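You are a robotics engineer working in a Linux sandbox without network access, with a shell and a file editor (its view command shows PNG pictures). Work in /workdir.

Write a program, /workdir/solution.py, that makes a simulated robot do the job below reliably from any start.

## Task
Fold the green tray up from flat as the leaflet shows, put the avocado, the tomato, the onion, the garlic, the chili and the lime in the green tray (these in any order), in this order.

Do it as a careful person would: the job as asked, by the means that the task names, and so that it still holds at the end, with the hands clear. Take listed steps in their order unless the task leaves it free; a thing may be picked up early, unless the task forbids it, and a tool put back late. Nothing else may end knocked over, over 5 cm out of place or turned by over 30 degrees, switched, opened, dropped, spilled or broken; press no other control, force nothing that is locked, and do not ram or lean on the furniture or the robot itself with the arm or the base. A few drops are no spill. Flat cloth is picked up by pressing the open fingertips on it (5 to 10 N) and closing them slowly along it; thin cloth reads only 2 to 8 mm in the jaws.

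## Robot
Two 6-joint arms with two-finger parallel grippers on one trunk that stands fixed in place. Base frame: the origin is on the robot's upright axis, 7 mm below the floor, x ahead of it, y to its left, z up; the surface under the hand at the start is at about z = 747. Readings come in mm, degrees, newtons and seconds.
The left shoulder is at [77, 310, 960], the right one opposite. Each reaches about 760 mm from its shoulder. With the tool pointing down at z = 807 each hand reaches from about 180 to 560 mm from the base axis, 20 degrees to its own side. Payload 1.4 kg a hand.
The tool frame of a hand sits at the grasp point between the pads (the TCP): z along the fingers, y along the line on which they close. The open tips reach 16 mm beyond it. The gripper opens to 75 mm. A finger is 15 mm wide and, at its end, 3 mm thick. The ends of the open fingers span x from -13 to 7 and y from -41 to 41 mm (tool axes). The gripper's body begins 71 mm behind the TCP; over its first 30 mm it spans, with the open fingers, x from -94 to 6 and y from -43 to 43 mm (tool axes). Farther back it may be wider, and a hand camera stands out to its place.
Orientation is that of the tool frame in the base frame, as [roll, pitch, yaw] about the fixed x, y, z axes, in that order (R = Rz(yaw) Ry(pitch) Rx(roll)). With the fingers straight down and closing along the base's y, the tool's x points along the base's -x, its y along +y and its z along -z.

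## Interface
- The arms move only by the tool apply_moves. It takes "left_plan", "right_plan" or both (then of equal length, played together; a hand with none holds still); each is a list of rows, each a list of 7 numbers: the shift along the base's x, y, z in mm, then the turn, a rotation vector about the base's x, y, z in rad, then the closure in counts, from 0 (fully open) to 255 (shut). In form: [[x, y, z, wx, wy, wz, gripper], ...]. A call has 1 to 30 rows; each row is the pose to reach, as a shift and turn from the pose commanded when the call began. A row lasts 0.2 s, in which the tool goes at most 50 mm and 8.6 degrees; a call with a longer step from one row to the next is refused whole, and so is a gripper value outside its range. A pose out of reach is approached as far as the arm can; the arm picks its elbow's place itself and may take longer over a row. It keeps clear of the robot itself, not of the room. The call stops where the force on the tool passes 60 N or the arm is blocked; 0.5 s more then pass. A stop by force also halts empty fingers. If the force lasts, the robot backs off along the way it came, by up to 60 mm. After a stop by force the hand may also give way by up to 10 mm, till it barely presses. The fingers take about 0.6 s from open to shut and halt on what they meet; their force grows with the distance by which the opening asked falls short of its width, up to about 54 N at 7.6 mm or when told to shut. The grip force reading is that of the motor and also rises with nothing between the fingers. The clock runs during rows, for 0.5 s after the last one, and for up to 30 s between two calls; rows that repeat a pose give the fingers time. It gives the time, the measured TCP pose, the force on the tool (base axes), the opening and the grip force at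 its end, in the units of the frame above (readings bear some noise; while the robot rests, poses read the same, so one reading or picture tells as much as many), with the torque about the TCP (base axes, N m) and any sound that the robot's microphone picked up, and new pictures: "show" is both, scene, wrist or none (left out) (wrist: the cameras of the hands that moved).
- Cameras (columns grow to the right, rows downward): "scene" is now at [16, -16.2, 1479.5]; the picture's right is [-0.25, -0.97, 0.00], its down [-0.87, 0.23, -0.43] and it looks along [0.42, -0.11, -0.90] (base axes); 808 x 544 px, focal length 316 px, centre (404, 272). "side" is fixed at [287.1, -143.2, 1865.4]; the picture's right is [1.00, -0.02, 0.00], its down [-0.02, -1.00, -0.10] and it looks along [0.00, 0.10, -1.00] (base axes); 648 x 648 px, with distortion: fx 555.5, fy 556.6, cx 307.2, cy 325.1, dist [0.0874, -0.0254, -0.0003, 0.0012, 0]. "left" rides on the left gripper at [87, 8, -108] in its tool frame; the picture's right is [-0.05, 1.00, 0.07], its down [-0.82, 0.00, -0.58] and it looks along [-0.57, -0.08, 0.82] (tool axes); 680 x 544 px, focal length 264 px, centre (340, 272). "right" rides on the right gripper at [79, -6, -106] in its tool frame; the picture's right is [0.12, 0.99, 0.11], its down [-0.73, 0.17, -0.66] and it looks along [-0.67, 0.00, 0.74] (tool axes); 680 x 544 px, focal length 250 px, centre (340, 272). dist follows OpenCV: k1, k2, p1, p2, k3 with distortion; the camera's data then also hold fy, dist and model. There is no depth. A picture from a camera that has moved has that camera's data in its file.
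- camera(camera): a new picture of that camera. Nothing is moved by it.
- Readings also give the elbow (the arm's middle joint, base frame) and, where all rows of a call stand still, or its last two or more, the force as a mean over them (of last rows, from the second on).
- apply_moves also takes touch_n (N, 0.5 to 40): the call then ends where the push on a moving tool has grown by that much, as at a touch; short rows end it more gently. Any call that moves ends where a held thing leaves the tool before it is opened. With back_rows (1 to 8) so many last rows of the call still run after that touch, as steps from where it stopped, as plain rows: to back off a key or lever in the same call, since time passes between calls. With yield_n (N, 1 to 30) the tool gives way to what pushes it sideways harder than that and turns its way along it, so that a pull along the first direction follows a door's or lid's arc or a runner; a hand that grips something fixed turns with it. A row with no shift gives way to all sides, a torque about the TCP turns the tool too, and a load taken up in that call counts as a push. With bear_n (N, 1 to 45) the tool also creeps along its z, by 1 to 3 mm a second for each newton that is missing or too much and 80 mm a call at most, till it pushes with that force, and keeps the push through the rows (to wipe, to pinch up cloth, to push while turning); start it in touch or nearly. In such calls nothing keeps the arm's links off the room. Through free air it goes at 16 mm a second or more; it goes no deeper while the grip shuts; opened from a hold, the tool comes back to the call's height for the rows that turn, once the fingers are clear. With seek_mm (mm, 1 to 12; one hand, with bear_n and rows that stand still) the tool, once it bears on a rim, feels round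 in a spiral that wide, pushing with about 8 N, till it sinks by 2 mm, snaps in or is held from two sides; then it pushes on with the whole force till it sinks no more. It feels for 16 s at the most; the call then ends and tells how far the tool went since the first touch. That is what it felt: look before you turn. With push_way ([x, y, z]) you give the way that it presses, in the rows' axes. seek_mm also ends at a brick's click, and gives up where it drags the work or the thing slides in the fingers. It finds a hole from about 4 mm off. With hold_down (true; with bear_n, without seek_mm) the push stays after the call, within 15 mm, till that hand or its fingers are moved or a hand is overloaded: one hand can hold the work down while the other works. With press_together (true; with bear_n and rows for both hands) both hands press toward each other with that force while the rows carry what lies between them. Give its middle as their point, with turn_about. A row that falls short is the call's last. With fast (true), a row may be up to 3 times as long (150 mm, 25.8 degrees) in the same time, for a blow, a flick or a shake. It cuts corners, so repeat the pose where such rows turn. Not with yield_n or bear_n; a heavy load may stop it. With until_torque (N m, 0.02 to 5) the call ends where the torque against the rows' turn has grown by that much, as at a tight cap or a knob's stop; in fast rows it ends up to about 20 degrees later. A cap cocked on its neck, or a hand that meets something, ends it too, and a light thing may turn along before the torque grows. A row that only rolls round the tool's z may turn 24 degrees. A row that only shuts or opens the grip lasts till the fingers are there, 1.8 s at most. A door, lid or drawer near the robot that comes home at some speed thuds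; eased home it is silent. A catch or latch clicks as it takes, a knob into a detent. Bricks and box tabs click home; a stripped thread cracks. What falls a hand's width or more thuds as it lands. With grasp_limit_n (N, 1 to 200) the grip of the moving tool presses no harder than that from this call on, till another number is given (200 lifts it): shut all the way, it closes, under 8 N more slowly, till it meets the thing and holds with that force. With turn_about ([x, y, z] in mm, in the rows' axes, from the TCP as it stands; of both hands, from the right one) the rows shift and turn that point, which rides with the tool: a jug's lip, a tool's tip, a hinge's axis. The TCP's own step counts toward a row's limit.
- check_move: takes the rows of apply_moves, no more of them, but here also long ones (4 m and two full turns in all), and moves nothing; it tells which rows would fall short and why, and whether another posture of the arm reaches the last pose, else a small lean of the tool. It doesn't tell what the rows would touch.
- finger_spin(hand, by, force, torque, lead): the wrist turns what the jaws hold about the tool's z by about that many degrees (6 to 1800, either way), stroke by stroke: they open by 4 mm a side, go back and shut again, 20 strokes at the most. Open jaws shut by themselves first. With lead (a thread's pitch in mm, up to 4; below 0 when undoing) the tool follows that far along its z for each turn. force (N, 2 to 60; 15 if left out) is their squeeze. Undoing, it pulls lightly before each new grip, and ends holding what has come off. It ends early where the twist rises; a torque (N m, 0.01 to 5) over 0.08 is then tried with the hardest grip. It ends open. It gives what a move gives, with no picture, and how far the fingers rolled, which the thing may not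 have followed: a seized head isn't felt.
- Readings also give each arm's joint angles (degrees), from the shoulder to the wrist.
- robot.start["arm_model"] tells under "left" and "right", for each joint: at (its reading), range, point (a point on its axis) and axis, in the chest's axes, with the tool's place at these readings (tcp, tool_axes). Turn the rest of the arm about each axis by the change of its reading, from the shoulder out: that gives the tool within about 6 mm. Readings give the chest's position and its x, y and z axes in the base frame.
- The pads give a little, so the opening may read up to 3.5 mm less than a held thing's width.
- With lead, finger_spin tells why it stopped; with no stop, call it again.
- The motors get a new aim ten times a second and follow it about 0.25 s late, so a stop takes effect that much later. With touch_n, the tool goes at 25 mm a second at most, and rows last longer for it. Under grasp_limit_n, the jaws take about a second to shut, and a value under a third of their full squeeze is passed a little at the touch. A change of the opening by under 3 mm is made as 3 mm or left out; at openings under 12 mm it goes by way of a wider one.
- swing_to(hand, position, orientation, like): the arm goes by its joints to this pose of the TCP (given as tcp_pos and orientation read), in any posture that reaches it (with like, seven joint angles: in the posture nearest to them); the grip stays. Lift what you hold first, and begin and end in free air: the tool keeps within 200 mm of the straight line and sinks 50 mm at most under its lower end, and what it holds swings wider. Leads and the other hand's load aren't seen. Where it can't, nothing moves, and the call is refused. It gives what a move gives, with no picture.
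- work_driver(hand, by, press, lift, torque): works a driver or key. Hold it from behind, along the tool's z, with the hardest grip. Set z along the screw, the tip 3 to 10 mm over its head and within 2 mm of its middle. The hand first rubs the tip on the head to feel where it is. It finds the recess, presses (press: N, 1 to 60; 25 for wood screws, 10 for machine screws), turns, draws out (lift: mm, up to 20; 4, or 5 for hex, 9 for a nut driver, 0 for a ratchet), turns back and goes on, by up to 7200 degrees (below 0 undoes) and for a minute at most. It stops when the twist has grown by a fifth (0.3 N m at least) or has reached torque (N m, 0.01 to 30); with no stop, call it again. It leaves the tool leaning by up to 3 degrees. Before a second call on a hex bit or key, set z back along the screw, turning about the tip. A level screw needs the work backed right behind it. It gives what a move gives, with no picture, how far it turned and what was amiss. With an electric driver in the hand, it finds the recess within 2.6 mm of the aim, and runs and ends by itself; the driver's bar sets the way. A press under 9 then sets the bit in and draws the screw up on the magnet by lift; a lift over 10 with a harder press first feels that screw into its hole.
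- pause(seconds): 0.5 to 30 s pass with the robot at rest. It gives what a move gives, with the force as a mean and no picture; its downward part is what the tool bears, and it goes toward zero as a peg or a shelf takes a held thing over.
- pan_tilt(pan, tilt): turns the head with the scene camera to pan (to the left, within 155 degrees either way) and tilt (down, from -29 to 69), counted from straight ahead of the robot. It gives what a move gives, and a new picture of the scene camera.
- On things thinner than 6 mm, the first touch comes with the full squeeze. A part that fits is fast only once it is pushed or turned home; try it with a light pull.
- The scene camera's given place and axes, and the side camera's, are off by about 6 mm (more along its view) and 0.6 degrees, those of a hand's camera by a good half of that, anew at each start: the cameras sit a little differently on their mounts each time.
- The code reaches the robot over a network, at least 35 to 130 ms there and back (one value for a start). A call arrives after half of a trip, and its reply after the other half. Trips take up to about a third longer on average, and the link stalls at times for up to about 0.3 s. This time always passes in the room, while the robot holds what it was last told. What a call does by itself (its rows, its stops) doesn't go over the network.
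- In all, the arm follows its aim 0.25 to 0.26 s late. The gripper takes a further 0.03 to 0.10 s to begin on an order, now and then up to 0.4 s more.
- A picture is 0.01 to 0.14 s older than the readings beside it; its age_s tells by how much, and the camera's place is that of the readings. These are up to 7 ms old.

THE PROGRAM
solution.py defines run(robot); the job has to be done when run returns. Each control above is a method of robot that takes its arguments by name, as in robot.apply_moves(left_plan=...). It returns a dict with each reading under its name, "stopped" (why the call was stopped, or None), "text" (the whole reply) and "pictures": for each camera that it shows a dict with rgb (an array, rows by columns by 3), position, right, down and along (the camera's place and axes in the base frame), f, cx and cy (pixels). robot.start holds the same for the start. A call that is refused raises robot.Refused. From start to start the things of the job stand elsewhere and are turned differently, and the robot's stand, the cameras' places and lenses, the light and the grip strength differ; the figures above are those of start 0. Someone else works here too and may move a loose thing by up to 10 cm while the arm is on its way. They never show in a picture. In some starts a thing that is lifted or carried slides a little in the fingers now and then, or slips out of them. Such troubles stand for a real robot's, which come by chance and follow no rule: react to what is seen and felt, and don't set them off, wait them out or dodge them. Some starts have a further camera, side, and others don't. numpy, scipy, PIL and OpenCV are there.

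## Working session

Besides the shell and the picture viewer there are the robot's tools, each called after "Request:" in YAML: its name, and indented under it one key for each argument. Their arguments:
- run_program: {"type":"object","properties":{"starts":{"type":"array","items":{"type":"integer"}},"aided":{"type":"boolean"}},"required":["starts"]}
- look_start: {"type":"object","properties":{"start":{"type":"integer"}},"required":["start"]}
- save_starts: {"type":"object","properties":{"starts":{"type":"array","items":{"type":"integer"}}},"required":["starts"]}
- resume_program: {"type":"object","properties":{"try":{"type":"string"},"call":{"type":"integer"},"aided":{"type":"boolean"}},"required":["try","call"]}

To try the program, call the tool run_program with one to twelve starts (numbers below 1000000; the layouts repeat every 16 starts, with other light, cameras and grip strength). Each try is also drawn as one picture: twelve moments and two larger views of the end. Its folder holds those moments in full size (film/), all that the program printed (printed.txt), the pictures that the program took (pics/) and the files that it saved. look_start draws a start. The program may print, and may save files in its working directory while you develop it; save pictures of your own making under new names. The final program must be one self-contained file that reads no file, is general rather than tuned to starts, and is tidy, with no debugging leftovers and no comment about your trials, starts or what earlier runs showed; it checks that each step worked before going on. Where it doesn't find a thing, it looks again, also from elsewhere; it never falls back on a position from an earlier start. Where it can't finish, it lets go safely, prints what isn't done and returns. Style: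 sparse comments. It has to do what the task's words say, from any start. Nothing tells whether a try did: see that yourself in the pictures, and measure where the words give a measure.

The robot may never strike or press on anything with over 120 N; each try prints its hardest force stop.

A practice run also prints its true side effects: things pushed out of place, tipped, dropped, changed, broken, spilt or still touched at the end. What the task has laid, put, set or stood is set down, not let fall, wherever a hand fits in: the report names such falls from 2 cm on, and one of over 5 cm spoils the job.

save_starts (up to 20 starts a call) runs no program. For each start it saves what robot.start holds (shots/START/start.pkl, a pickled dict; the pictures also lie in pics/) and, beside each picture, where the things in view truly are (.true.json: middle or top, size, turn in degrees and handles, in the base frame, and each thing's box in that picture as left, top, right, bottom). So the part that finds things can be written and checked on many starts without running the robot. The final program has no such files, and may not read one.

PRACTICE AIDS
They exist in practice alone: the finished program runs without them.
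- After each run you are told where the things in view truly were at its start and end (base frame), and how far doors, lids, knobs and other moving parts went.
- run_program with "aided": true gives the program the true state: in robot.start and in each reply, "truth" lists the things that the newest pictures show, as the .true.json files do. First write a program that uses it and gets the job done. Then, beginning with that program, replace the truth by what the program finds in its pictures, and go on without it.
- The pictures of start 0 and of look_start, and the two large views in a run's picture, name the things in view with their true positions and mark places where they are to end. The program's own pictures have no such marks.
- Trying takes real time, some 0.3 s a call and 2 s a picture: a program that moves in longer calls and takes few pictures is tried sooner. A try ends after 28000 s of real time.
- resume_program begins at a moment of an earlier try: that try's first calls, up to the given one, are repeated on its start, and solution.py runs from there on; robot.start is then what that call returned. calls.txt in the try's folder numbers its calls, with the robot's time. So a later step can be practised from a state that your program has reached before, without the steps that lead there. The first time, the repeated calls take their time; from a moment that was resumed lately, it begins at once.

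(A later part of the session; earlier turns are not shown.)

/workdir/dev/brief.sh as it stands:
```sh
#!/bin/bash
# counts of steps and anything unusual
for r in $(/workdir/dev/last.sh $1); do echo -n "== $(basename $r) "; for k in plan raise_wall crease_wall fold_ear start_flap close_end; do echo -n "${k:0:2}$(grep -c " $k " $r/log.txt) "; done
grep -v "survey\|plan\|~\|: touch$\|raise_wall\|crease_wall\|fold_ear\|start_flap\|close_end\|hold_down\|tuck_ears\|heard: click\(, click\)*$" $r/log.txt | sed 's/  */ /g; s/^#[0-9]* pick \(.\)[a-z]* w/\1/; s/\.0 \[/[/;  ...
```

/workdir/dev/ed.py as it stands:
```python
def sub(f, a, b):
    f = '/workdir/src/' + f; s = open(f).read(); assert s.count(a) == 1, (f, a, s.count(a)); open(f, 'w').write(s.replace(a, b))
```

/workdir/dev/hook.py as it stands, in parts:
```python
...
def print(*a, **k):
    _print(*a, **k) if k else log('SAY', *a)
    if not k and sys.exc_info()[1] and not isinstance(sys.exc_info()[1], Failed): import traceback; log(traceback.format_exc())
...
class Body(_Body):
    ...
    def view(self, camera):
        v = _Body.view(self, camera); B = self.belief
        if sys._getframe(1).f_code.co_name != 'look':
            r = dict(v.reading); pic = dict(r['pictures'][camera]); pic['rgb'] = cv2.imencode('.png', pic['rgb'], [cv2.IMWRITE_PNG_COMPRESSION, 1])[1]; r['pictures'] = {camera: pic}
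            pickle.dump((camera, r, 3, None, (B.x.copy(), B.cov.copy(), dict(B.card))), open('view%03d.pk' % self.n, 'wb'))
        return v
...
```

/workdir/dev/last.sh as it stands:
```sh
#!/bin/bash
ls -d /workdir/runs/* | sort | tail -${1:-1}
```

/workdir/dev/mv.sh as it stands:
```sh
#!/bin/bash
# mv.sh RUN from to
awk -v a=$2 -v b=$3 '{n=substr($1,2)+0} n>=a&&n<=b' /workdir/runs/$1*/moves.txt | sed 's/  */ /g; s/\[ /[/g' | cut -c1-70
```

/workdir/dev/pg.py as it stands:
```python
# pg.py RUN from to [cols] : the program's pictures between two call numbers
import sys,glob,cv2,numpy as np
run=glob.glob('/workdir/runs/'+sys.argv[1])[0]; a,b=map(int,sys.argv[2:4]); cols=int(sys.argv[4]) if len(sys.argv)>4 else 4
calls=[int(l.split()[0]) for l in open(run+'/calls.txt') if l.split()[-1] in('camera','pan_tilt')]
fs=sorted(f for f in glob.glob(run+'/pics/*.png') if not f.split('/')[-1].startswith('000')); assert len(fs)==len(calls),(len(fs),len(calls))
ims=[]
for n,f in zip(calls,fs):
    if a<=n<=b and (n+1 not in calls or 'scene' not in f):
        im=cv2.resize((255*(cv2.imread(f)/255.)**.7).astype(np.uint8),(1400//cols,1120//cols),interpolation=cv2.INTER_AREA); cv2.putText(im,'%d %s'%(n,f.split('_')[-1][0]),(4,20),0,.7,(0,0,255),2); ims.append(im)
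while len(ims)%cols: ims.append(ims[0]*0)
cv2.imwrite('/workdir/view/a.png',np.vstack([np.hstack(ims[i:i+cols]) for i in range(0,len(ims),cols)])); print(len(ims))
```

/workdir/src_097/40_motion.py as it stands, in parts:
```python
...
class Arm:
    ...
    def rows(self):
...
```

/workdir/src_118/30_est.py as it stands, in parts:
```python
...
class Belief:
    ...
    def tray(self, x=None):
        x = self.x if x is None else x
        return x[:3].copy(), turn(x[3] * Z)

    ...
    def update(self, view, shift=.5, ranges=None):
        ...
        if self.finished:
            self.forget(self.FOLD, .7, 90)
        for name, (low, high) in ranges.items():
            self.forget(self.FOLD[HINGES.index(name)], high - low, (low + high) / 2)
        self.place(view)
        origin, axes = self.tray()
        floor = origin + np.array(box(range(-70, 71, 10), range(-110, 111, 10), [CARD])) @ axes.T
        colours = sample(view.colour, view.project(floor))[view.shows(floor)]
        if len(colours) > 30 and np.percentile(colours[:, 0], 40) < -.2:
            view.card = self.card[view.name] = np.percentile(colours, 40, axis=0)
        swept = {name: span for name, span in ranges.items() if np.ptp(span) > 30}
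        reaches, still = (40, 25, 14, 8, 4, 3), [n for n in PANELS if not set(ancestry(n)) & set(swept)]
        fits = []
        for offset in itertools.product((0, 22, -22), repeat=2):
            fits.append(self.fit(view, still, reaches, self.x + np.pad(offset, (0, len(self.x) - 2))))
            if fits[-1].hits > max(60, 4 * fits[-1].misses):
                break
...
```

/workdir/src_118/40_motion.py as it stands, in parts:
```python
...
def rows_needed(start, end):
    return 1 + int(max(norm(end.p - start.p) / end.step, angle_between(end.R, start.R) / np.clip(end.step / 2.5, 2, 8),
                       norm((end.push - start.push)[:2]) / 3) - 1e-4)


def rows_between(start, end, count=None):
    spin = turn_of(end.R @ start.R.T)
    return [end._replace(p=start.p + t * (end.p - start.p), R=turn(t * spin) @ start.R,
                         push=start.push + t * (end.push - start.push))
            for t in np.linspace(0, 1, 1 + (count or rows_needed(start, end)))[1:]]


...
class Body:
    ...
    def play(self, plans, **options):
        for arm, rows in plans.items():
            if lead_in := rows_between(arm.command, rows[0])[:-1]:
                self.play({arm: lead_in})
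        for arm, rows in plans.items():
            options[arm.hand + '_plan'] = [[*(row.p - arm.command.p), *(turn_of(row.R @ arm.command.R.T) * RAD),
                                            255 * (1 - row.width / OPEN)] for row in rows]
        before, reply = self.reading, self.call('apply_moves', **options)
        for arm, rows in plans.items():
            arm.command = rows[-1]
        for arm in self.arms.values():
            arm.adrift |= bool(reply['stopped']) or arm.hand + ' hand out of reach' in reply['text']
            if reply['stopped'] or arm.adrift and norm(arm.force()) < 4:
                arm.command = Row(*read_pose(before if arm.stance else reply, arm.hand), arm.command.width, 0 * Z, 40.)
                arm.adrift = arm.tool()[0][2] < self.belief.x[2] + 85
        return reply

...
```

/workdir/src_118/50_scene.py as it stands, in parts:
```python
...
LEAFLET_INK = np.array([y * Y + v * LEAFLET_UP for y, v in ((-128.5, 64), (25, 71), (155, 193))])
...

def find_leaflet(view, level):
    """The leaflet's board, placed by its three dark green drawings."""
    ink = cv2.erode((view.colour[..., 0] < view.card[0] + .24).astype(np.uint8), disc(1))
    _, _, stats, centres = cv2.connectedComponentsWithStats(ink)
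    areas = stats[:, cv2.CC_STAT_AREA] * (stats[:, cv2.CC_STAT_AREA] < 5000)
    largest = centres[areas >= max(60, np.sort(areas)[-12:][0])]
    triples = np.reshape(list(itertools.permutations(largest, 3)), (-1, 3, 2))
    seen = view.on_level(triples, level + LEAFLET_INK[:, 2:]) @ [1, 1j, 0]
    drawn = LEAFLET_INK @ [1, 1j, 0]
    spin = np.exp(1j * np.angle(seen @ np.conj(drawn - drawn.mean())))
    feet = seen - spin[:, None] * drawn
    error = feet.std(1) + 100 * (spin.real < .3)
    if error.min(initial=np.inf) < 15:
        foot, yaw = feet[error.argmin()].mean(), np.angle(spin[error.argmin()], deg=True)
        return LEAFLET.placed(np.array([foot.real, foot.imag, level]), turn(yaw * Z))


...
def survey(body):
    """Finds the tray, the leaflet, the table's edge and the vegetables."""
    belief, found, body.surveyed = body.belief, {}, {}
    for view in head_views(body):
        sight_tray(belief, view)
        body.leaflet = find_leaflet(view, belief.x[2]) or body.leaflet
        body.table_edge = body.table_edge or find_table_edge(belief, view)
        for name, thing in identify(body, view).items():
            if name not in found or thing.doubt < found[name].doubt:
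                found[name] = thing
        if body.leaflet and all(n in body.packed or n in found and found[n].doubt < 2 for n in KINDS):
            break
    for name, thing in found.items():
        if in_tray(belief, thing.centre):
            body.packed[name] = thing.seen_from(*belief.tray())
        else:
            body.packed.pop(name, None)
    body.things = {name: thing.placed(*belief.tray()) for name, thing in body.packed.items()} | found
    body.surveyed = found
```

```bash
cd /workdir && python3 - <<'E'
import sys; sys.path.insert(0,'dev')
from ed import sub
sub('30_est.py', '''        if len(colours) > 30 and np.percentile(colours[:, 0], 40) < -.2:''', '''        reddest = view.card[0] + (.18 if view.name in self.card else .45)
        if len(colours) > 30 and np.percentile(colours[:, 0], 40) < reddest:''')
sub('50_scene.py', '''def find_leaflet(view, level):
    """The leaflet's board, placed by its three dark green drawings."""
''', '''def find_leaflet(view, tray):
    """The leaflet's board beyond the tray, placed by its three dark green drawings."""
''')
sub('50_scene.py', 'level + LEAFLET_INK', 'tray[2] + LEAFLET_INK')
sub('50_scene.py', '100 * (spin.real < .3)', '100 * ((spin.real < .3) | (feet.real.mean(1) < tray[0]))')
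sub('50_scene.py', 'foot.imag, level]', 'foot.imag, tray[2]]')
sub('50_scene.py', 'find_leaflet(view, belief.x[2])', 'find_leaflet(view, belief.x[:3])')
E
grep -n "find_leaflet" dev/tv.py dev/hook.py; sed -i 's/find_leaflet(\([a-z]*\), *B.x\[2\])/find_leaflet(\1,B.x[:3])/' dev/tv.py
sed -n 215,377p runs/118_start172/calls.txt | awk '{printf "%s%s ", $1,substr($4,1,1)}' | sed 's/[0-9]*a /./g'; echo; python3 dev/pg.py 118_start172 225 377 5
```

```text
....219c ..222c ...........234c ....239c ......246c ...........258c .260c ...........272c .................290c .................308c .................326c .....332c .....338c .....344p 345c ..348c ...352c .......360p 361c ..364c ...368c .......
20
```

View /workdir/view/a.png

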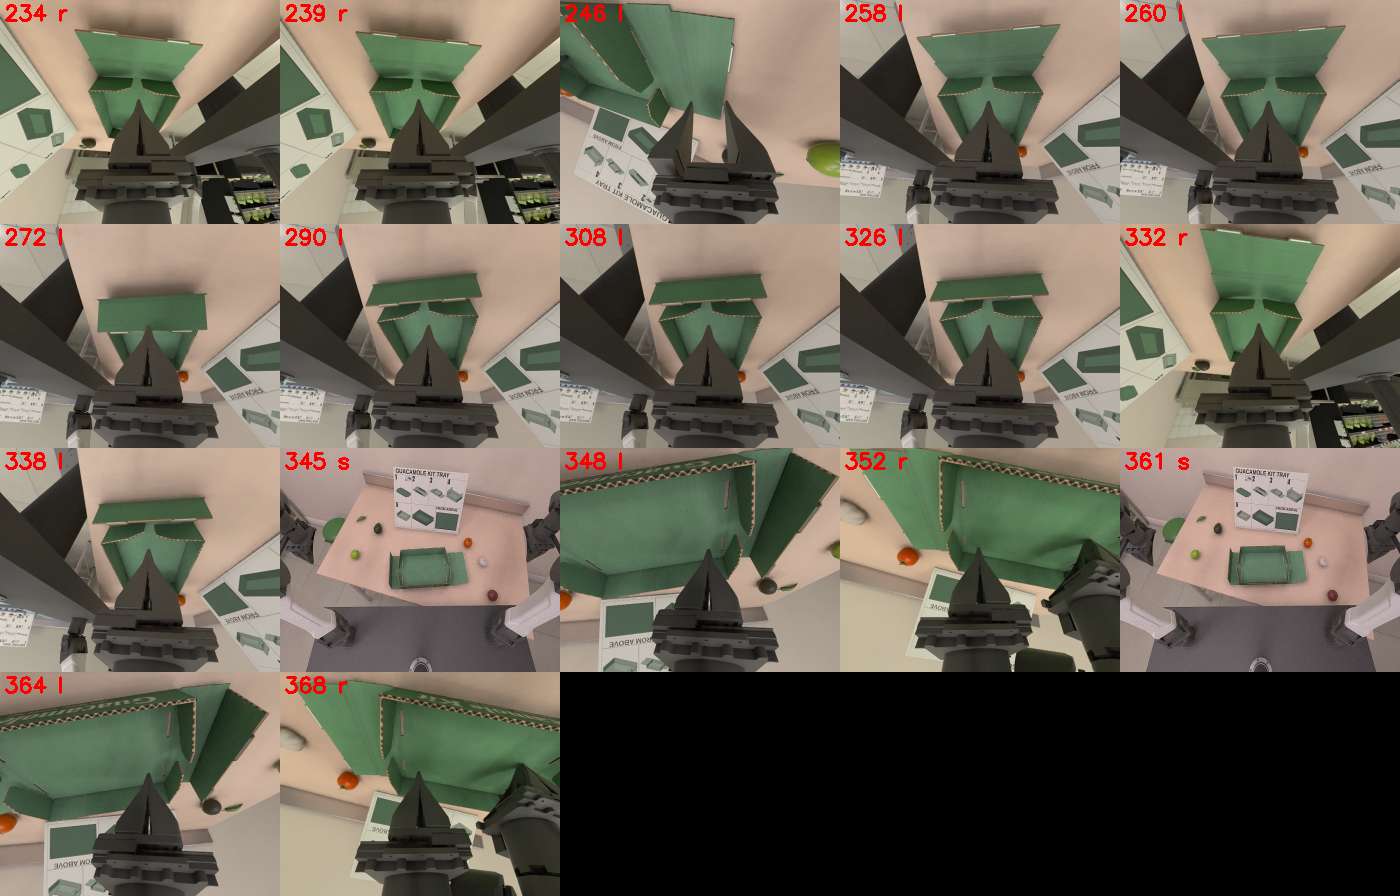

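```bash
cd /workdir && python3 - <<'E'
import sys; sys.path.insert(0,'dev')
from ed import sub
sub('40_motion.py', '''        for arm, rows in plans.items():
            if lead_in := rows_between(arm.command, rows[0])[:-1]:
                self.play({arm: lead_in})
''', '''        lead_in = min(max(rows_needed(arm.command, rows[0]) for arm, rows in plans.items()), 30)
        if lead_in > 1:
            self.play({arm: rows_between(arm.command, rows[0], lead_in) for arm, rows in plans.items()})
''')
E
sed -n '260,291p;352,360p' runs/118_start172/calls.txt | awk '{printf "%s:%s%s ", $1,$2,substr($4,1,1)}'; echo; sed -n 440,706p runs/118_start154/calls.txt | awk '{printf "%s%s ", $1,substr($4,1,2)}' | sed 's/[0-9]*ap /./g'; dev/mk.sh; python3 dev/pg.py 118_start154 455 512 4
```

```text
260:466.6c 261:470.0a 262:476.6a 263:480.4a 264:481.7a 265:482.7a 266:483.9a 267:484.9a 268:485.9a 269:487.1a 270:488.3a 271:491.3a 272:491.4c 273:494.7a 274:501.3a 275:505.2a 276:506.4a 277:507.4a 278:508.6a 279:509.6a 280:510.6a 281:511.9a 282:512.9a 283:514.7a 284:517.7a 285:519.0a 286:519.8a 287:520.8a 288:522.0a 289:525.0a 290:525.1c 291:528.5a 352:641.3c 353:643.6a 354:650.3a 355:651.1a 356:652.2a 357:654.8a 358:656.2a 359:659.0a 360:660.1p 
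..442ca ........451pa 452ca ..455ca .457ca ...461ca ...465pa ...469ca ........478pa 479ca ..482ca .484ca ...488ca ..491pa ...495ca ........504pa 505ca ..508ca .510ca ......517ca .519ca .521ca .523ca ..526pa 527ca ..530pa 531ca ..534ca ......541ca ...545pa 546ca ..549pa 550ca ..553pa 554ca ..557ca ...561pa 562ca ..565pa 566ca ..569pa 570ca ..573ca ...577pa 578ca ..581pa 582ca ..585pa 586ca ..589ca ...593pa 594ca ..597pa 598ca ..601pa 602ca ..605ca .607ca ...611pa 612ca ..615pa 616ca ..619pa 620ca ....625pa 626ca ..629ca .631ca ..634pa 635ca ..638ca .640ca .642ca ......649ca ......656pa ...660pa 661ca ..664pa 665ca ..668ca ......675ca .677ca .679ca .681ca .683ca .....689pa ...693ca .........703pa 704ca ..12
```

View /workdir/view/a.png

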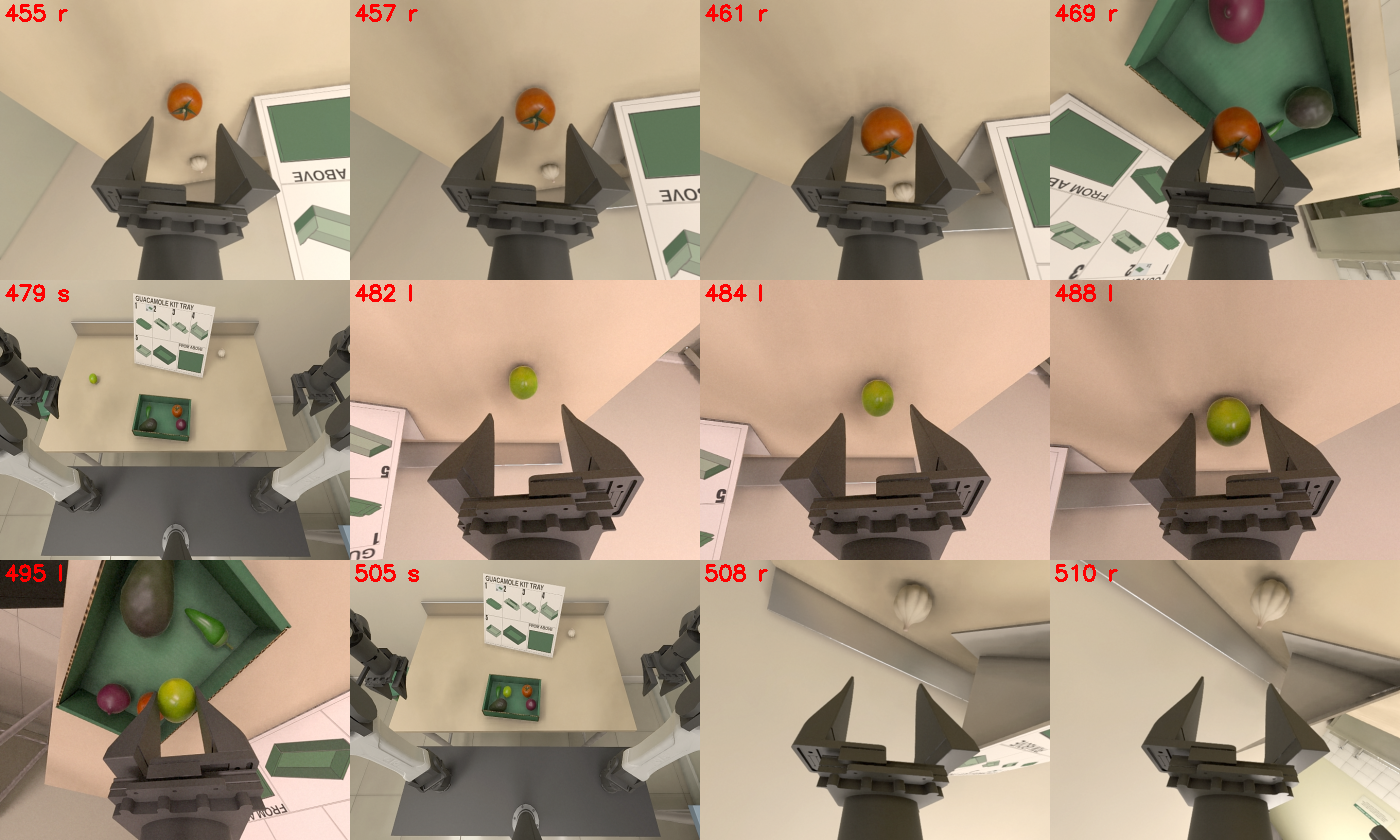

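Request:
run_program:
  starts: [154,163,172]
  aided: true

```text
start 154: the program ran to its end; ended at 1393 s after 733 calls; force stops 0; side effects: none; picture: runs/119_start154/film.png
truly, at the start (base frame, mm): green tray middle [402.0, 30.0, 750.0], turned 86.0 degrees; avocado middle [606.0, 376.0, 776.0], turned -167.0 degrees; green tray inside top [398.0, 30.0, 751.0], turned 86.0 degrees; tomato middle [584.0, -265.0, 771.0], turned -143.0 degrees; onion middle [479.0, -236.0, 776.0], turned -64.0 degrees; garlic middle [785.0, -288.0, 770.0], turned -114.0 degrees; chili middle [340.0, 423.0, 759.0], turned 67.0 degrees; lime middle [604.0, 471.0, 769.0], turned 18.0 degrees; green tray left inner wall middle [387.0, -189.0, 750.0], turned to 0.0 degrees (shut 90.0, open 0.0); green tray left wall top middle [389.0, -160.0, 750.0], turned to 0.0 degrees (shut 90.0, open 0.0); green tray left back ear middle [279.0, -132.0, 750.0], turned to 0.0 degrees (shut 90.0, open 0.0); green tray right back ear middle [302.0, 206.0, 750.0], turned to 0.0 degrees (shut 90.0, open 0.0); green tray right inner wall middle [417.0, 248.0, 750.0], turned to 0.0 degrees (shut 90.0, open 0.0); green tray left outer wall middle [391.0, -130.0, 750.0], turned to 0.0 degrees (shut 90.0, open 0.0); green tray right wall top middle [415.0, 219.0, 750.0], turned to 0.0 degrees (shut 90.0, open 0.0); green tray right outer wall middle [413.0, 189.0, 750.0], turned to 0.0 degrees (shut 90.0, open 0.0)
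truly, at the end (base frame, mm): green tray middle [381.0, 70.0, 750.0], turned 89.0 degrees; avocado middle [328.0, 140.0, 779.0], turned 122.0 degrees; green tray inside top [377.0, 70.0, 751.0], turned 89.0 degrees; tomato middle [353.0, -11.0, 774.0], turned -48.0 degrees; onion middle [425.0, 5.0, 779.0], turned -84.0 degrees; garlic middle [319.0, 75.0, 773.0], turned -164.0 degrees; chili middle [418.0, 155.0, 762.0], turned 3.0 degrees; lime middle [410.0, 107.0, 772.0], turned 1.0 degrees; green tray right wall top middle [383.0, 201.0, 803.0], turned to 89.8 degrees (shut 90.0, open 0.0); green tray right back ear middle [336.0, 201.0, 776.0], turned to 89.7 degrees (shut 90.0, open 0.0); green tray right outer wall middle [383.0, 204.0, 777.0], turned to 89.5 degrees (shut 90.0, open 0.0); green tray right inner wall middle [383.0, 197.0, 777.0], turned to 89.4 degrees (shut 90.0, open 0.0); green tray right front ear middle [431.0, 200.0, 776.0], turned to 89.7 degrees (shut 90.0, open 0.0); green tray back wall middle [294.0, 72.0, 777.0], turned to 89.3 degrees (shut 90.0, open 0.0)
truly, parts that move: green tray left inner wall turns from 90 (shut) to 0 (open) degrees: 0 at the start, 0 to 108.5 on the way, 89.3 at the end; green tray left wall top turns from 90 (shut) to 0 (open) degrees: 0 at the start, 0 to 98.4 on the way, 90 at the end; green tray left back ear turns from 90 (shut) to 0 (open) degrees: 0 at the start, -16.6 to 153.8 on the way, 89.7 at the end; green tray right back ear turns from 90 (shut) to 0 (open) degrees: 0 at the start, -16.6 to 154.1 on the way, 89.7 at the end; green tray right inner wall turns from 90 (shut) to 0 (open) degrees: 0 at the start, 0 to 109.9 on the way, 89.4 at the end; green tray left outer wall turns from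 90 (shut) to 0 (open) degrees: 0 at the start, 0 to 90.5 on the way, 89.5 at the end; green tray right wall top turns from 90 (shut) to 0 (open) degrees: 0 at the start, 0 to 98.5 on the way, 89.8 at the end; green tray right outer wall turns from 90 (shut) to 0 (open) degrees: 0 at the start, 0 to 92.5 on the way, 89.5 at the end

start 163: the program ran to its end; ended at 856 s after 485 calls; force stops 0; side effects: none; picture: runs/119_start163/film.png
truly, at the start (base frame, mm): green tray middle [382.0, -29.0, 746.0], turned 94.0 degrees; avocado middle [399.0, 370.0, 772.0], turned 105.0 degrees; green tray inside top [378.0, -29.0, 748.0], turned 94.0 degrees; tomato middle [398.0, -356.0, 766.0], turned -92.0 degrees; onion middle [302.0, -308.0, 774.0], turned 109.0 degrees; garlic middle [579.0, -528.0, 766.0], turned 151.0 degrees; chili middle [569.0, 189.0, 754.0], turned -22.0 degrees; lime middle [351.0, 259.0, 766.0], turned 17.0 degrees; green tray left back ear middle [283.0, -206.0, 746.0], turned to 0.0 degrees (shut 90.0, open 0.0); green tray left inner wall middle [398.0, -247.0, 746.0], turned to 0.0 degrees (shut 90.0, open 0.0); green tray left wall top middle [396.0, -218.0, 746.0], turned to 0.0 degrees (shut 90.0, open 0.0); green tray right inner wall middle [365.0, 190.0, 746.0], turned to 0.0 degrees (shut 90.0, open 0.0); green tray left outer wall middle [394.0, -188.0, 746.0], turned to 0.0 degrees (shut 90.0, open 0.0); green tray right wall top middle [368.0, 161.0, 746.0], turned to 0.0 degrees (shut 90.0, open 0.0); green tray right back ear middle [258.0, 132.0, 746.0], turned to 0.0 degrees (shut 90.0, open 0.0); green tray right outer wall middle [370.0, 131.0, 746.0], turned to 0.0 degrees (shut 90.0,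 open 0.0)
truly, at the end (base frame, mm): green tray middle [402.0, -43.0, 746.0], turned 99.0 degrees; avocado middle [365.0, 14.0, 775.0], turned -16.0 degrees; green tray inside top [398.0, -44.0, 748.0], turned 99.0 degrees; tomato middle [382.0, -127.0, 769.0], turned 35.0 degrees; onion middle [452.0, -105.0, 777.0], turned 121.0 degrees; garlic middle [365.0, -58.0, 769.0], turned 54.0 degrees; chili middle [440.0, -7.0, 757.0], turned -113.0 degrees; lime middle [421.0, 56.0, 769.0], turned -108.0 degrees; green tray left back ear middle [374.0, -179.0, 772.0], turned to 89.7 degrees (shut 90.0, open 0.0); green tray left wall top middle [421.0, -172.0, 799.0], turned to 89.0 degrees (shut 90.0, open 0.0); green tray left outer wall middle [422.0, -175.0, 773.0], turned to 89.5 degrees (shut 90.0, open 0.0); green tray left inner wall middle [421.0, -168.0, 773.0], turned to 90.2 degrees (shut 90.0, open 0.0); green tray left front ear middle [468.0, -164.0, 772.0], turned to 89.7 degrees (shut 90.0, open 0.0); green tray right wall top middle [382.0, 86.0, 799.0], turned to 89.9 degrees (shut 90.0, open 0.0); green tray right outer wall middle [382.0, 89.0, 773.0], turned to 89.5 degrees (shut 90.0, open 0.0); green tray right back ear middle [335.0, 79.0, 772.0], turned to 89.7 degrees (shut 90.0, open 0.0)
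truly, parts that move: green tray left back ear turns from 90 (shut) to 0 (open) degrees: 0 at the start, -11 to 154.5 on the way, 89.7 at the end; green tray left inner wall turns from 90 (shut) to 0 (open) degrees: 0 at the start, 0 to 109.2 on the way, 90.2 at the end; green tray left wall top turns from 90 (shut) to 0 (open) degrees: 0 at the start, 0 to 98.4 on the way, 89 at the end; green tray right inner wall turns from 90 (shut) to 0 (open) degrees: 0 at the start, 0 to 110 on the way, 89.3 at the end; green tray left outer wall turns from 90 (shut) to 0 (open) degrees: 0 at the start, 0 to 90.5 on the way, 89.5 at the end; green tray right wall top turns from 90 (shut) to 0 (open) degrees: 0 at the start, 0 to 98 on the way, 89.9 at the end; green tray right back ear turns from 90 (shut) to 0 (open) degrees: 0 at the start, -11 to 152.1 on the way, 89.7 at the end; green tray right outer wall turns from 90 (shut) to 0 (open) degrees: 0 at the start, 0 to 91.6 on the way, 89.5 at the end

start 172: the program ran to its end; ended at 1051 s after 558 calls; force stops 0; side effects: none; picture: runs/119_start172/film.png
truly, at the start (base frame, mm): green tray middle [407.0, -23.0, 739.0], turned -117.0 degrees; avocado middle [616.0, 276.0, 762.0], turned 5.0 degrees; green tray inside top [410.0, -25.0, 740.0], turned -117.0 degrees; tomato middle [511.0, -301.0, 759.0], turned -95.0 degrees; onion middle [229.0, -385.0, 764.0], turned -151.0 degrees; garlic middle [401.0, -374.0, 759.0], turned -16.0 degrees; chili middle [698.0, 406.0, 747.0], turned -62.0 degrees; lime middle [447.0, 395.0, 759.0], turned -55.0 degrees; green tray right outer wall middle [334.0, -166.0, 739.0], turned to 0.0 degrees (shut 90.0, open 0.0); green tray left front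 ear middle [384.0, 178.0, 739.0], turned to 0.0 degrees (shut 90.0, open 0.0); green tray right wall top middle [320.0, -192.0, 739.0], turned to 0.0 degrees (shut 90.0, open 0.0); green tray right inner wall middle [307.0, -218.0, 739.0], turned to 0.0 degrees (shut 90.0, open 0.0); green tray right back ear middle [429.0, -225.0, 739.0], turned to 0.0 degrees (shut 90.0, open 0.0); green tray left wall top middle [493.0, 146.0, 739.0], turned to 0.0 degrees (shut 90.0, open 0.0); green tray left inner wall middle [507.0, 172.0, 739.0], turned to 0.0 degrees (shut 90.0, open 0.0); green tray left outer wall middle [480.0, 119.0, 739.0], turned to 0.0 degrees (shut 90.0, open 0.0)
truly, at the end (base frame, mm): green tray middle [379.0, -17.0, 739.0], turned -91.0 degrees; avocado middle [349.0, 67.0, 765.0], turned -62.0 degrees; green tray inside top [383.0, -17.0, 740.0], turned -91.0 degrees; tomato middle [346.0, -101.0, 762.0], turned -15.0 degrees; onion middle [341.0, -28.0, 767.0], turned 176.0 degrees; garlic middle [410.0, -86.0, 762.0], turned -4.0 degrees; chili middle [426.0, -20.0, 750.0], turned 66.0 degrees; lime middle [415.0, 52.0, 762.0], turned -138.0 degrees; green tray right wall top middle [377.0, -148.0, 792.0], turned to 90.9 degrees (shut 90.0, open 0.0); green tray right front ear middle [329.0, -147.0, 764.0], turned to 89.7 degrees (shut 90.0, open 0.0); green tray right outer wall middle [377.0, -151.0, 765.0], turned to 89.5 degrees (shut 90.0, open 0.0); green tray right inner wall middle [377.0, -144.0, 766.0], turned to 88.3 degrees (shut 90.0, open 0.0); green tray right back ear middle [424.0, -148.0, 764.0], turned to 89.7 degrees (shut 90.0, open 0.0); green tray left wall top middle [381.0, 113.0, 792.0], turned to 90.3 degrees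 (shut 90.0, open 0.0); green tray left front ear middle [333.0, 113.0, 764.0], turned to 89.7 degrees (shut 90.0, open 0.0); green tray left outer wall middle [381.0, 116.0, 765.0], turned to 89.5 degrees (shut 90.0, open 0.0)
truly, parts that move: green tray right outer wall turns from 90 (shut) to 0 (open) degrees: 0 at the start, 0 to 90.5 on the way, 89.5 at the end; green tray left front ear turns from 90 (shut) to 0 (open) degrees: 0 at the start, -1.1 to 153.1 on the way, 89.7 at the end; green tray right wall top turns from 90 (shut) to 0 (open) degrees: 0 at the start, 0 to 98.5 on the way, 90.9 at the end; green tray right inner wall turns from 90 (shut) to 0 (open) degrees: 0 at the start, 0 to 109 on the way, 88.3 at the end; green tray right back ear turns from 90 (shut) to 0 (open) degrees: 0 at the start, -12.6 to 153.2 on the way, 89.7 at the end; green tray left wall top turns from 90 (shut) to 0 (open) degrees: 0 at the start, 0 to 99.1 on the way, 90.3 at the end; green tray left inner wall turns from 90 (shut) to 0 (open) degrees: 0 at the start, 0 to 110.1 on the way, 88.9 at the end; green tray left outer wall turns from 90 (shut) to 0 (open) degrees: 0 at the start, 0 to 95.4 on the way, 89.5 at the end
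```

```bash
cd /workdir && cat src/*.py > solution.py; dev/brief.sh 3 24
```

```text
== 119_start154 pl5 ra3 cr2 fo4 st2 cl6  #298 stopped in row 2 (left hand): the held thing left the tool; #339 stopped in row 2 (right hand): the held thing left the tool;c25.0 27[-13,0,8];a55.4 58[-7,0,-2];t51.5 55[-5,0,0];o52.3 53[-6,0,-2];l40.6 43[-5,0,1];SAY Looking again: the garlic is no longer in sight.;SAY Looking again: the garlic is no longer in sight.;SAY Looking again: the garlic is no longer in sight.;SAY Looking again: the garlic is no longer in sight.;SAY Looking again: the garlic is no longer in sight.;SAY Looking again: the garlic is no longer in sight.;SAY Beginning a step anew: the rest was not found or could not be taken.;SAY Looking again: the garlic is no longer in sight.;SAY Looking again: the jaws missed the garlic.;SAY Looking again: the jaws missed the garlic.;SAY Looking again: the jaws missed the garlic.;g44.1 48[4,0,9];SAY The tray is folded and packed.;
== 119_start163 pl4 ra2 cr2 fo4 st2 cl6 a52.6 57[-6,0,-4];t51.7 54[-6,0,-4];o53.9 56[-6,0,-4];l41.2 44[-6,0,-4];g42.7 48[-6,0,4];c22.1 25[-7,0,14];SAY The tray is folded and packed.;
== 119_start172 pl4 ra3 cr2 fo4 st2 cl7  #152 right hand OOR: row 2 (row 2: the arm would meet the robot's body; short by 7.0 mm and 0.0 degrees); #289 stopped in row 2 (left hand): the held thing left the tool; #331 stopped in row 2 (right hand): the held thing left the tool;a47.8 52[-9,0,-1];t48.2 52[-6,0,-4];l43.8 45[-5,0,-3];g47.5 48[-5,0,0];o51.0 52[-6,0,-3];#500 SWEEP chili 50 cost21 {'name': 'chili', 'centre': [698.0, 406.0, 747.0], 'size': [78.0, 25.0, 19.0], 'yaw': -62.0, 'tilt': 0,;#511 SWEEP chili 71 cost18 {'name': 'chili', 'centre': [659.0, 377.0, 747.0], 'size': [78.0, 25.0, 19.0], 'yaw': -86.0, 'tilt': 0,;#522 SWEEP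 chili 67 cost19 {'name': 'chili', 'centre': [658.0, 375.0, 747.0], 'size': [78.0, 25.0, 19.0], 'yaw': -84.0, 'tilt': 0,;c22.8 25[7,0,8];SAY The tray is folded and packed.;
```

```bash
cd /workdir && awk '/pick lime/{f=1} f' runs/119_start154/log.txt | sed 's/ T \[.*g\[/ g[/; s/ [ACLOT]\[[^ ]*//g; s/SAY Looking again: the//' | cut -c1-80 | tr '\n' ';'; echo; dev/mv.sh 119_start172 265 330 | grep "roll_over l\|lock_tabs l" | head -16 | cut -d' ' -f1,4- | tr '\n' ';'; grep "close_end\|start_flap\|fold_ear" runs/119_start172/log.txt | cut -c1-150 | sed -n 1,8p
```

```text
#493 pick lime w40.6 43.0 [-5,0,1];#495 ~sight_tray l ok  68 751  -1] tip[ 34  17 106] w41 F[-2  2 -1];  #498 stopped in row 14 (left hand): touch;#498 ~lower [36,36,26] lean0 yaw-0 w40 [-5,2,7] F[0,0,0] ;#505 survey g[6,-10]0.6;#508 ~sees [6,1] [42,40] z-10 in[58,31,120] 1.8;#511 ~lower [738,-290,753] lean38 yaw1 w75 [1,0,9] F[-2,0,8] ;#512 ~felt 9 F[-7,0,13];#515 ~sees NOT []; garlic is no longer in sight.;#523 survey g[7,-12]2.0;#526 ~sees [4,3] [41,42] z-11 in[57,42,114] 2.7;#529 ~lower [744,-317,753] lean38 yaw26 w75 [3,1,9] F[-2,-2,7] ;#530 ~felt 7 F[-6,-2,10];#533 ~sees NOT []; garlic is no longer in sight.;#546 survey g[8,-12]2.7;#549 ~sees NOT []; garlic is no longer in sight.;#562 survey g[-303,-291]2.8;#565 ~sees NOT []; garlic is no longer in sight.;#578 survey g[-372,990]2.6;#581 ~sees NOT []; garlic is no longer in sight.;#594 survey g[-123,969]2.4;#597 ~sees NOT []; garlic is no longer in sight.;#610 survey g[-434,961]2.3;SAY Beginning a step anew: the rest was not found or could not be taken.;#616 survey g[14,-12]1.0;#619 ~sees [4,5] [45,42] z-13 in[64,51,110] 1.6;#621 ~sees [9,9] [43,41] z-12 in[61,25,123] 1.7;#623 ~sees [-35,-17] [47,46] z-1 in[74,39,63] 1.1;#625 ~sees NOT []; garlic is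 no longer in sight.;#629 survey g[13,-12]1.0;#632 ~sees [-7,14] [42,39] z-8 in[52,64,107] 1.9;#634 ~sees [-1,15] [42,39] z-7 in[57,20,120] 1.9;#637 ~lower [744,-306,753] lean38 yaw27 w75 [0,0,8] F[2,-2,6] ;#638 ~felt 5 F[-8,-4,11];#641 ~sees [1,13] [43,39] z-6 in[66,19,115] 1.6;#644 ~lower [805,-279,770] lean64 yaw38 w66 [-1,1,3] F[-3,0,1] ; jaws missed the garlic.;#652 survey g[14,-12]0.9;#655 ~sees [2,5] [45,42] z-13 in[57,51,105] 2.6;#657 ~sees [9,9] [43,41] z-12 in[52,24,119] 1.7;#660 ~lower [739,-292,753] lean38 yaw1 w75 [3,-1,9] F[0,-1,8] ;#661 ~felt 10 F[-3,0,13];#664 ~sees [9,9] [40,41] z-14 in[62,20,117] 1.7;#667 ~lower [806,-291,777] lean62 yaw10 w66 [0,-1,1] F[-3,0,2] ; jaws missed the garlic.;#679 survey g[11,-10]1.7;#682 ~sees [4,7] [42,43] z-13 in[54,37,114] 1.7;#685 ~lower [730,-286,753] lean38 yaw1 w75 [0,-1,5] F[-6,1,6] ;#686 ~felt 7 F[-3,0,12];#689 ~sees [8,6] [44,42] z-11 in[51,7,119] 1.6;#692 ~lower [800,-286,774] lean60 yaw11 w57 [1,0,2] F[-3,0,0] ; jaws missed the garlic.;#701 survey g[12,-11]1.8;#704 ~sees [3,1] [45,46] z-14 in[67,-9,114] 2.1;#707 ~lower [717,-304,753] lean38 yaw-0 w74 [3,-1,1] F[0,-1,0] ;#708 ~felt 3 F[3,1,7];#711 ~sees [8,3] [44,43] z-12 in[49,1,117] 2.3;#714 ~lower [789,-303,771] lean56 yaw-0 w69 [-1,-2,1] F[-4,0,0] ;#719 pick garlic w44.1 48.0 [4,0,9];#721 ~sight_tray r ok  71 751  -1] tip[ 38 -16 102] w44 F[-2 -3 -1];#724 ~lower [-54,-12,23] lean0 yaw-30 w44 [0,1,-5] F[-2,-3,1] ;#731 survey T [396,70,751,-1]  G[-4,0]1.4;SAY The tray is folded and packed.;
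#272 [0 256 116] w0.0 g36 [-4 0 0];#273 [1 149 73] w0.0 g37 [-1 2 -1];#274 [2 102 70] w63.5 g0 [2 1 6];#275 [1 102 63] w63.5 g0 [0 1 6];#276 [2 102 56] w63.5 g0 [2 1 10];#277 [3 101 53] w52.0 g0 [4 3 21];#282 [-1 257 116] w0.0 g40 [-1 0 0];#283 [3 146 74] w0.0 g40 [0 -1 -1];#284 [4 93 69] w63.8 g0 [2 -1 2];#285 [5 94 60] w64.0 g1 [3 -2 3];#286 [4 95 50] w64.0 g0 [1 -1 5];#287 [4 94 44] w52.0 g0 [2 1 6];#288 [5 101 35] w35.8 g0 [4 0 4];#289 [3 109 31] w27.0 g2 [-1 0 3];#291 [2 109 28] w27.0 g0 [-1 1 9];#292 [1 104 22] w33.0 g0 [0 1 5];#192 fold_ear l ok lb81(81) T[377 -11 742  -1] tip[ -1 169 110] w0 F[ 3 -1  0]
#201 fold_ear l ok B81 lf81(80) T[375 -12 742  -2] tip[  3 172 113] w0 F[-3  0  0]
#221 fold_ear r ok rb79(79) T[376 -16 742  -2] tip[  -4 -171  112] w0 F[ 0  0 -1]
#230 fold_ear r ok rf80(80) T[375 -15 742  -1] tip[  -1 -173  111] w0 F[ 2  1 -1]
#245 start_flap r ok B79 rb79(79) F79 rf80(80) Ro26 Rt1(1) Ri3(1) T[374 -15 742  -2] tip[   1 -173  112] w0 F[2 0 0]
#269 start_flap l ok B80 lb81(81) Lo27(27) Lt2(1) Li1(1) F79 lf80 T[372 -14 741  -2] tip[  4 171 110] w0 F[2 0 0]
#271 close_end l ok B80 lb81 Lo27(27) Lt-3(1) Li7(1) F79 lf81(80) T[372 -14 741  -2] tip[  0 169 110] w0 F[2 0 0]
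#281 close_end l ok B84 lb82 Lo51(50) Lt3(46) Li42(1) F83 lf82(81) Ro26(19) T[372 -19 741  -2] tip[ -1 175 111] w0 F[ 1 -1  0]
```

```bash
cd /workdir && sed -n '290,308p' runs/118_start172/calls.txt | awk '{printf "%s:%.1f ", $1,$2-p; p=$2}'; echo; python3 - <<'E'
import glob,re
for r in sorted(glob.glob('runs/11[49]_*')):
    L=[l for l in open(r+'/moves.txt') if 'roll_over' in l and not re.search(r'w0\.0 g\d+ \[.* (1[89]|[23]\d)\]',l)]
    rows=[(l.split()[2],[int(float(x)) for x in re.findall(r'-?\d+\.?\d*',l.split(None,3)[3])]) for l in L]
    out=[];cur=[]
    for h,v in rows:
        if v[2]>105: cur=[h]; out.append(cur)
        elif v[3]>45: cur.append('%d,%d/%d'%(abs(v[1]),v[2],v[-1]))
    print(r[-3:],' | '.join(' '.join(c) for c in out))
E
```

```text
290:525.1 291:3.4 292:6.6 293:4.0 294:1.2 295:1.0 296:1.2 297:1.0 298:1.0 299:0.8 300:1.0 301:1.8 302:3.0 303:1.3 304:0.8 305:1.0 306:1.2 307:3.0 308:0.1 
113 l 103,68/4 102,60/6 102,50/7 104,45/8 | r 101,68/5 100,58/4 101,49/4 102,44/8
114 l 102,68/4 102,60/6 102,58/20 100,66/2 101,59/4 101,49/5 99,42/6 | r 96,68/3 99,58/4 101,48/4 99,42/6
117 l 98,68/4 98,60/5 100,50/6 98,44/5 | r 98,69/4 99,58/3 99,50/3 101,46/9
118 l 95,70/4 97,60/4 98,50/5 100,46/9 | r 94,69/4 99,59/4 100,49/4 100,46/9
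119 l 103,68/5 102,61/7 102,53/8 106,47/12 | r 98,70/5 98,60/4 99,50/6 102,46/10
120 l 97,69/5 97,61/6 97,50/5 100,44/6 | r 96,70/4 99,60/4 100,50/5 100,46/8
122 l 98,69/4 97,61/8 97,59/17 99,66/1 99,60/6 99,50/6 99,43/6 | r 95,70/4 98,60/5 100,50/3 98,46/7
123 l 99,71/4 99,63/7 98,59/13 99,67/0 101,61/6 101,52/7 102,44/5 | r 105,69/4 104,60/5 104,50/5 104,46/9
124 l 98,70/5 99,60/5 99,51/6 98,44/7 | r 96,71/4 97,61/5 97,51/4 99,48/11
125 l 96,70/4 99,59/4 100,50/5 98,46/8 | r 97,70/3 99,59/3 100,49/4 100,46/8
126 l 96,69/5 95,60/5 95,56/17 96,66/0 99,59/5 99,49/5 98,42/5 | r 93,69/4 97,59/4 99,49/3 97,46/8
140 l 93,71/4 96,61/4 97,51/4 99,46/8 | r 102,69/4 100,59/4 100,49/5 100,44/7
154 l 99,68/4 98,60/6 100,49/6 101,43/7 | r 96,69/4 101,59/4 100,50/6 100,46/8
163 l 96,69/4 96,61/6 97,50/5 98,45/8 | r 96,69/5 98,60/5 100,49/5 101,45/8
172 l 102,70/6 102,63/6 102,56/10 101,53/21 | l 93,69/2 94,60/3 95,50/5 94,44/6 | r 97,70/4 96,62/4 97,51/4 100,47/10
```

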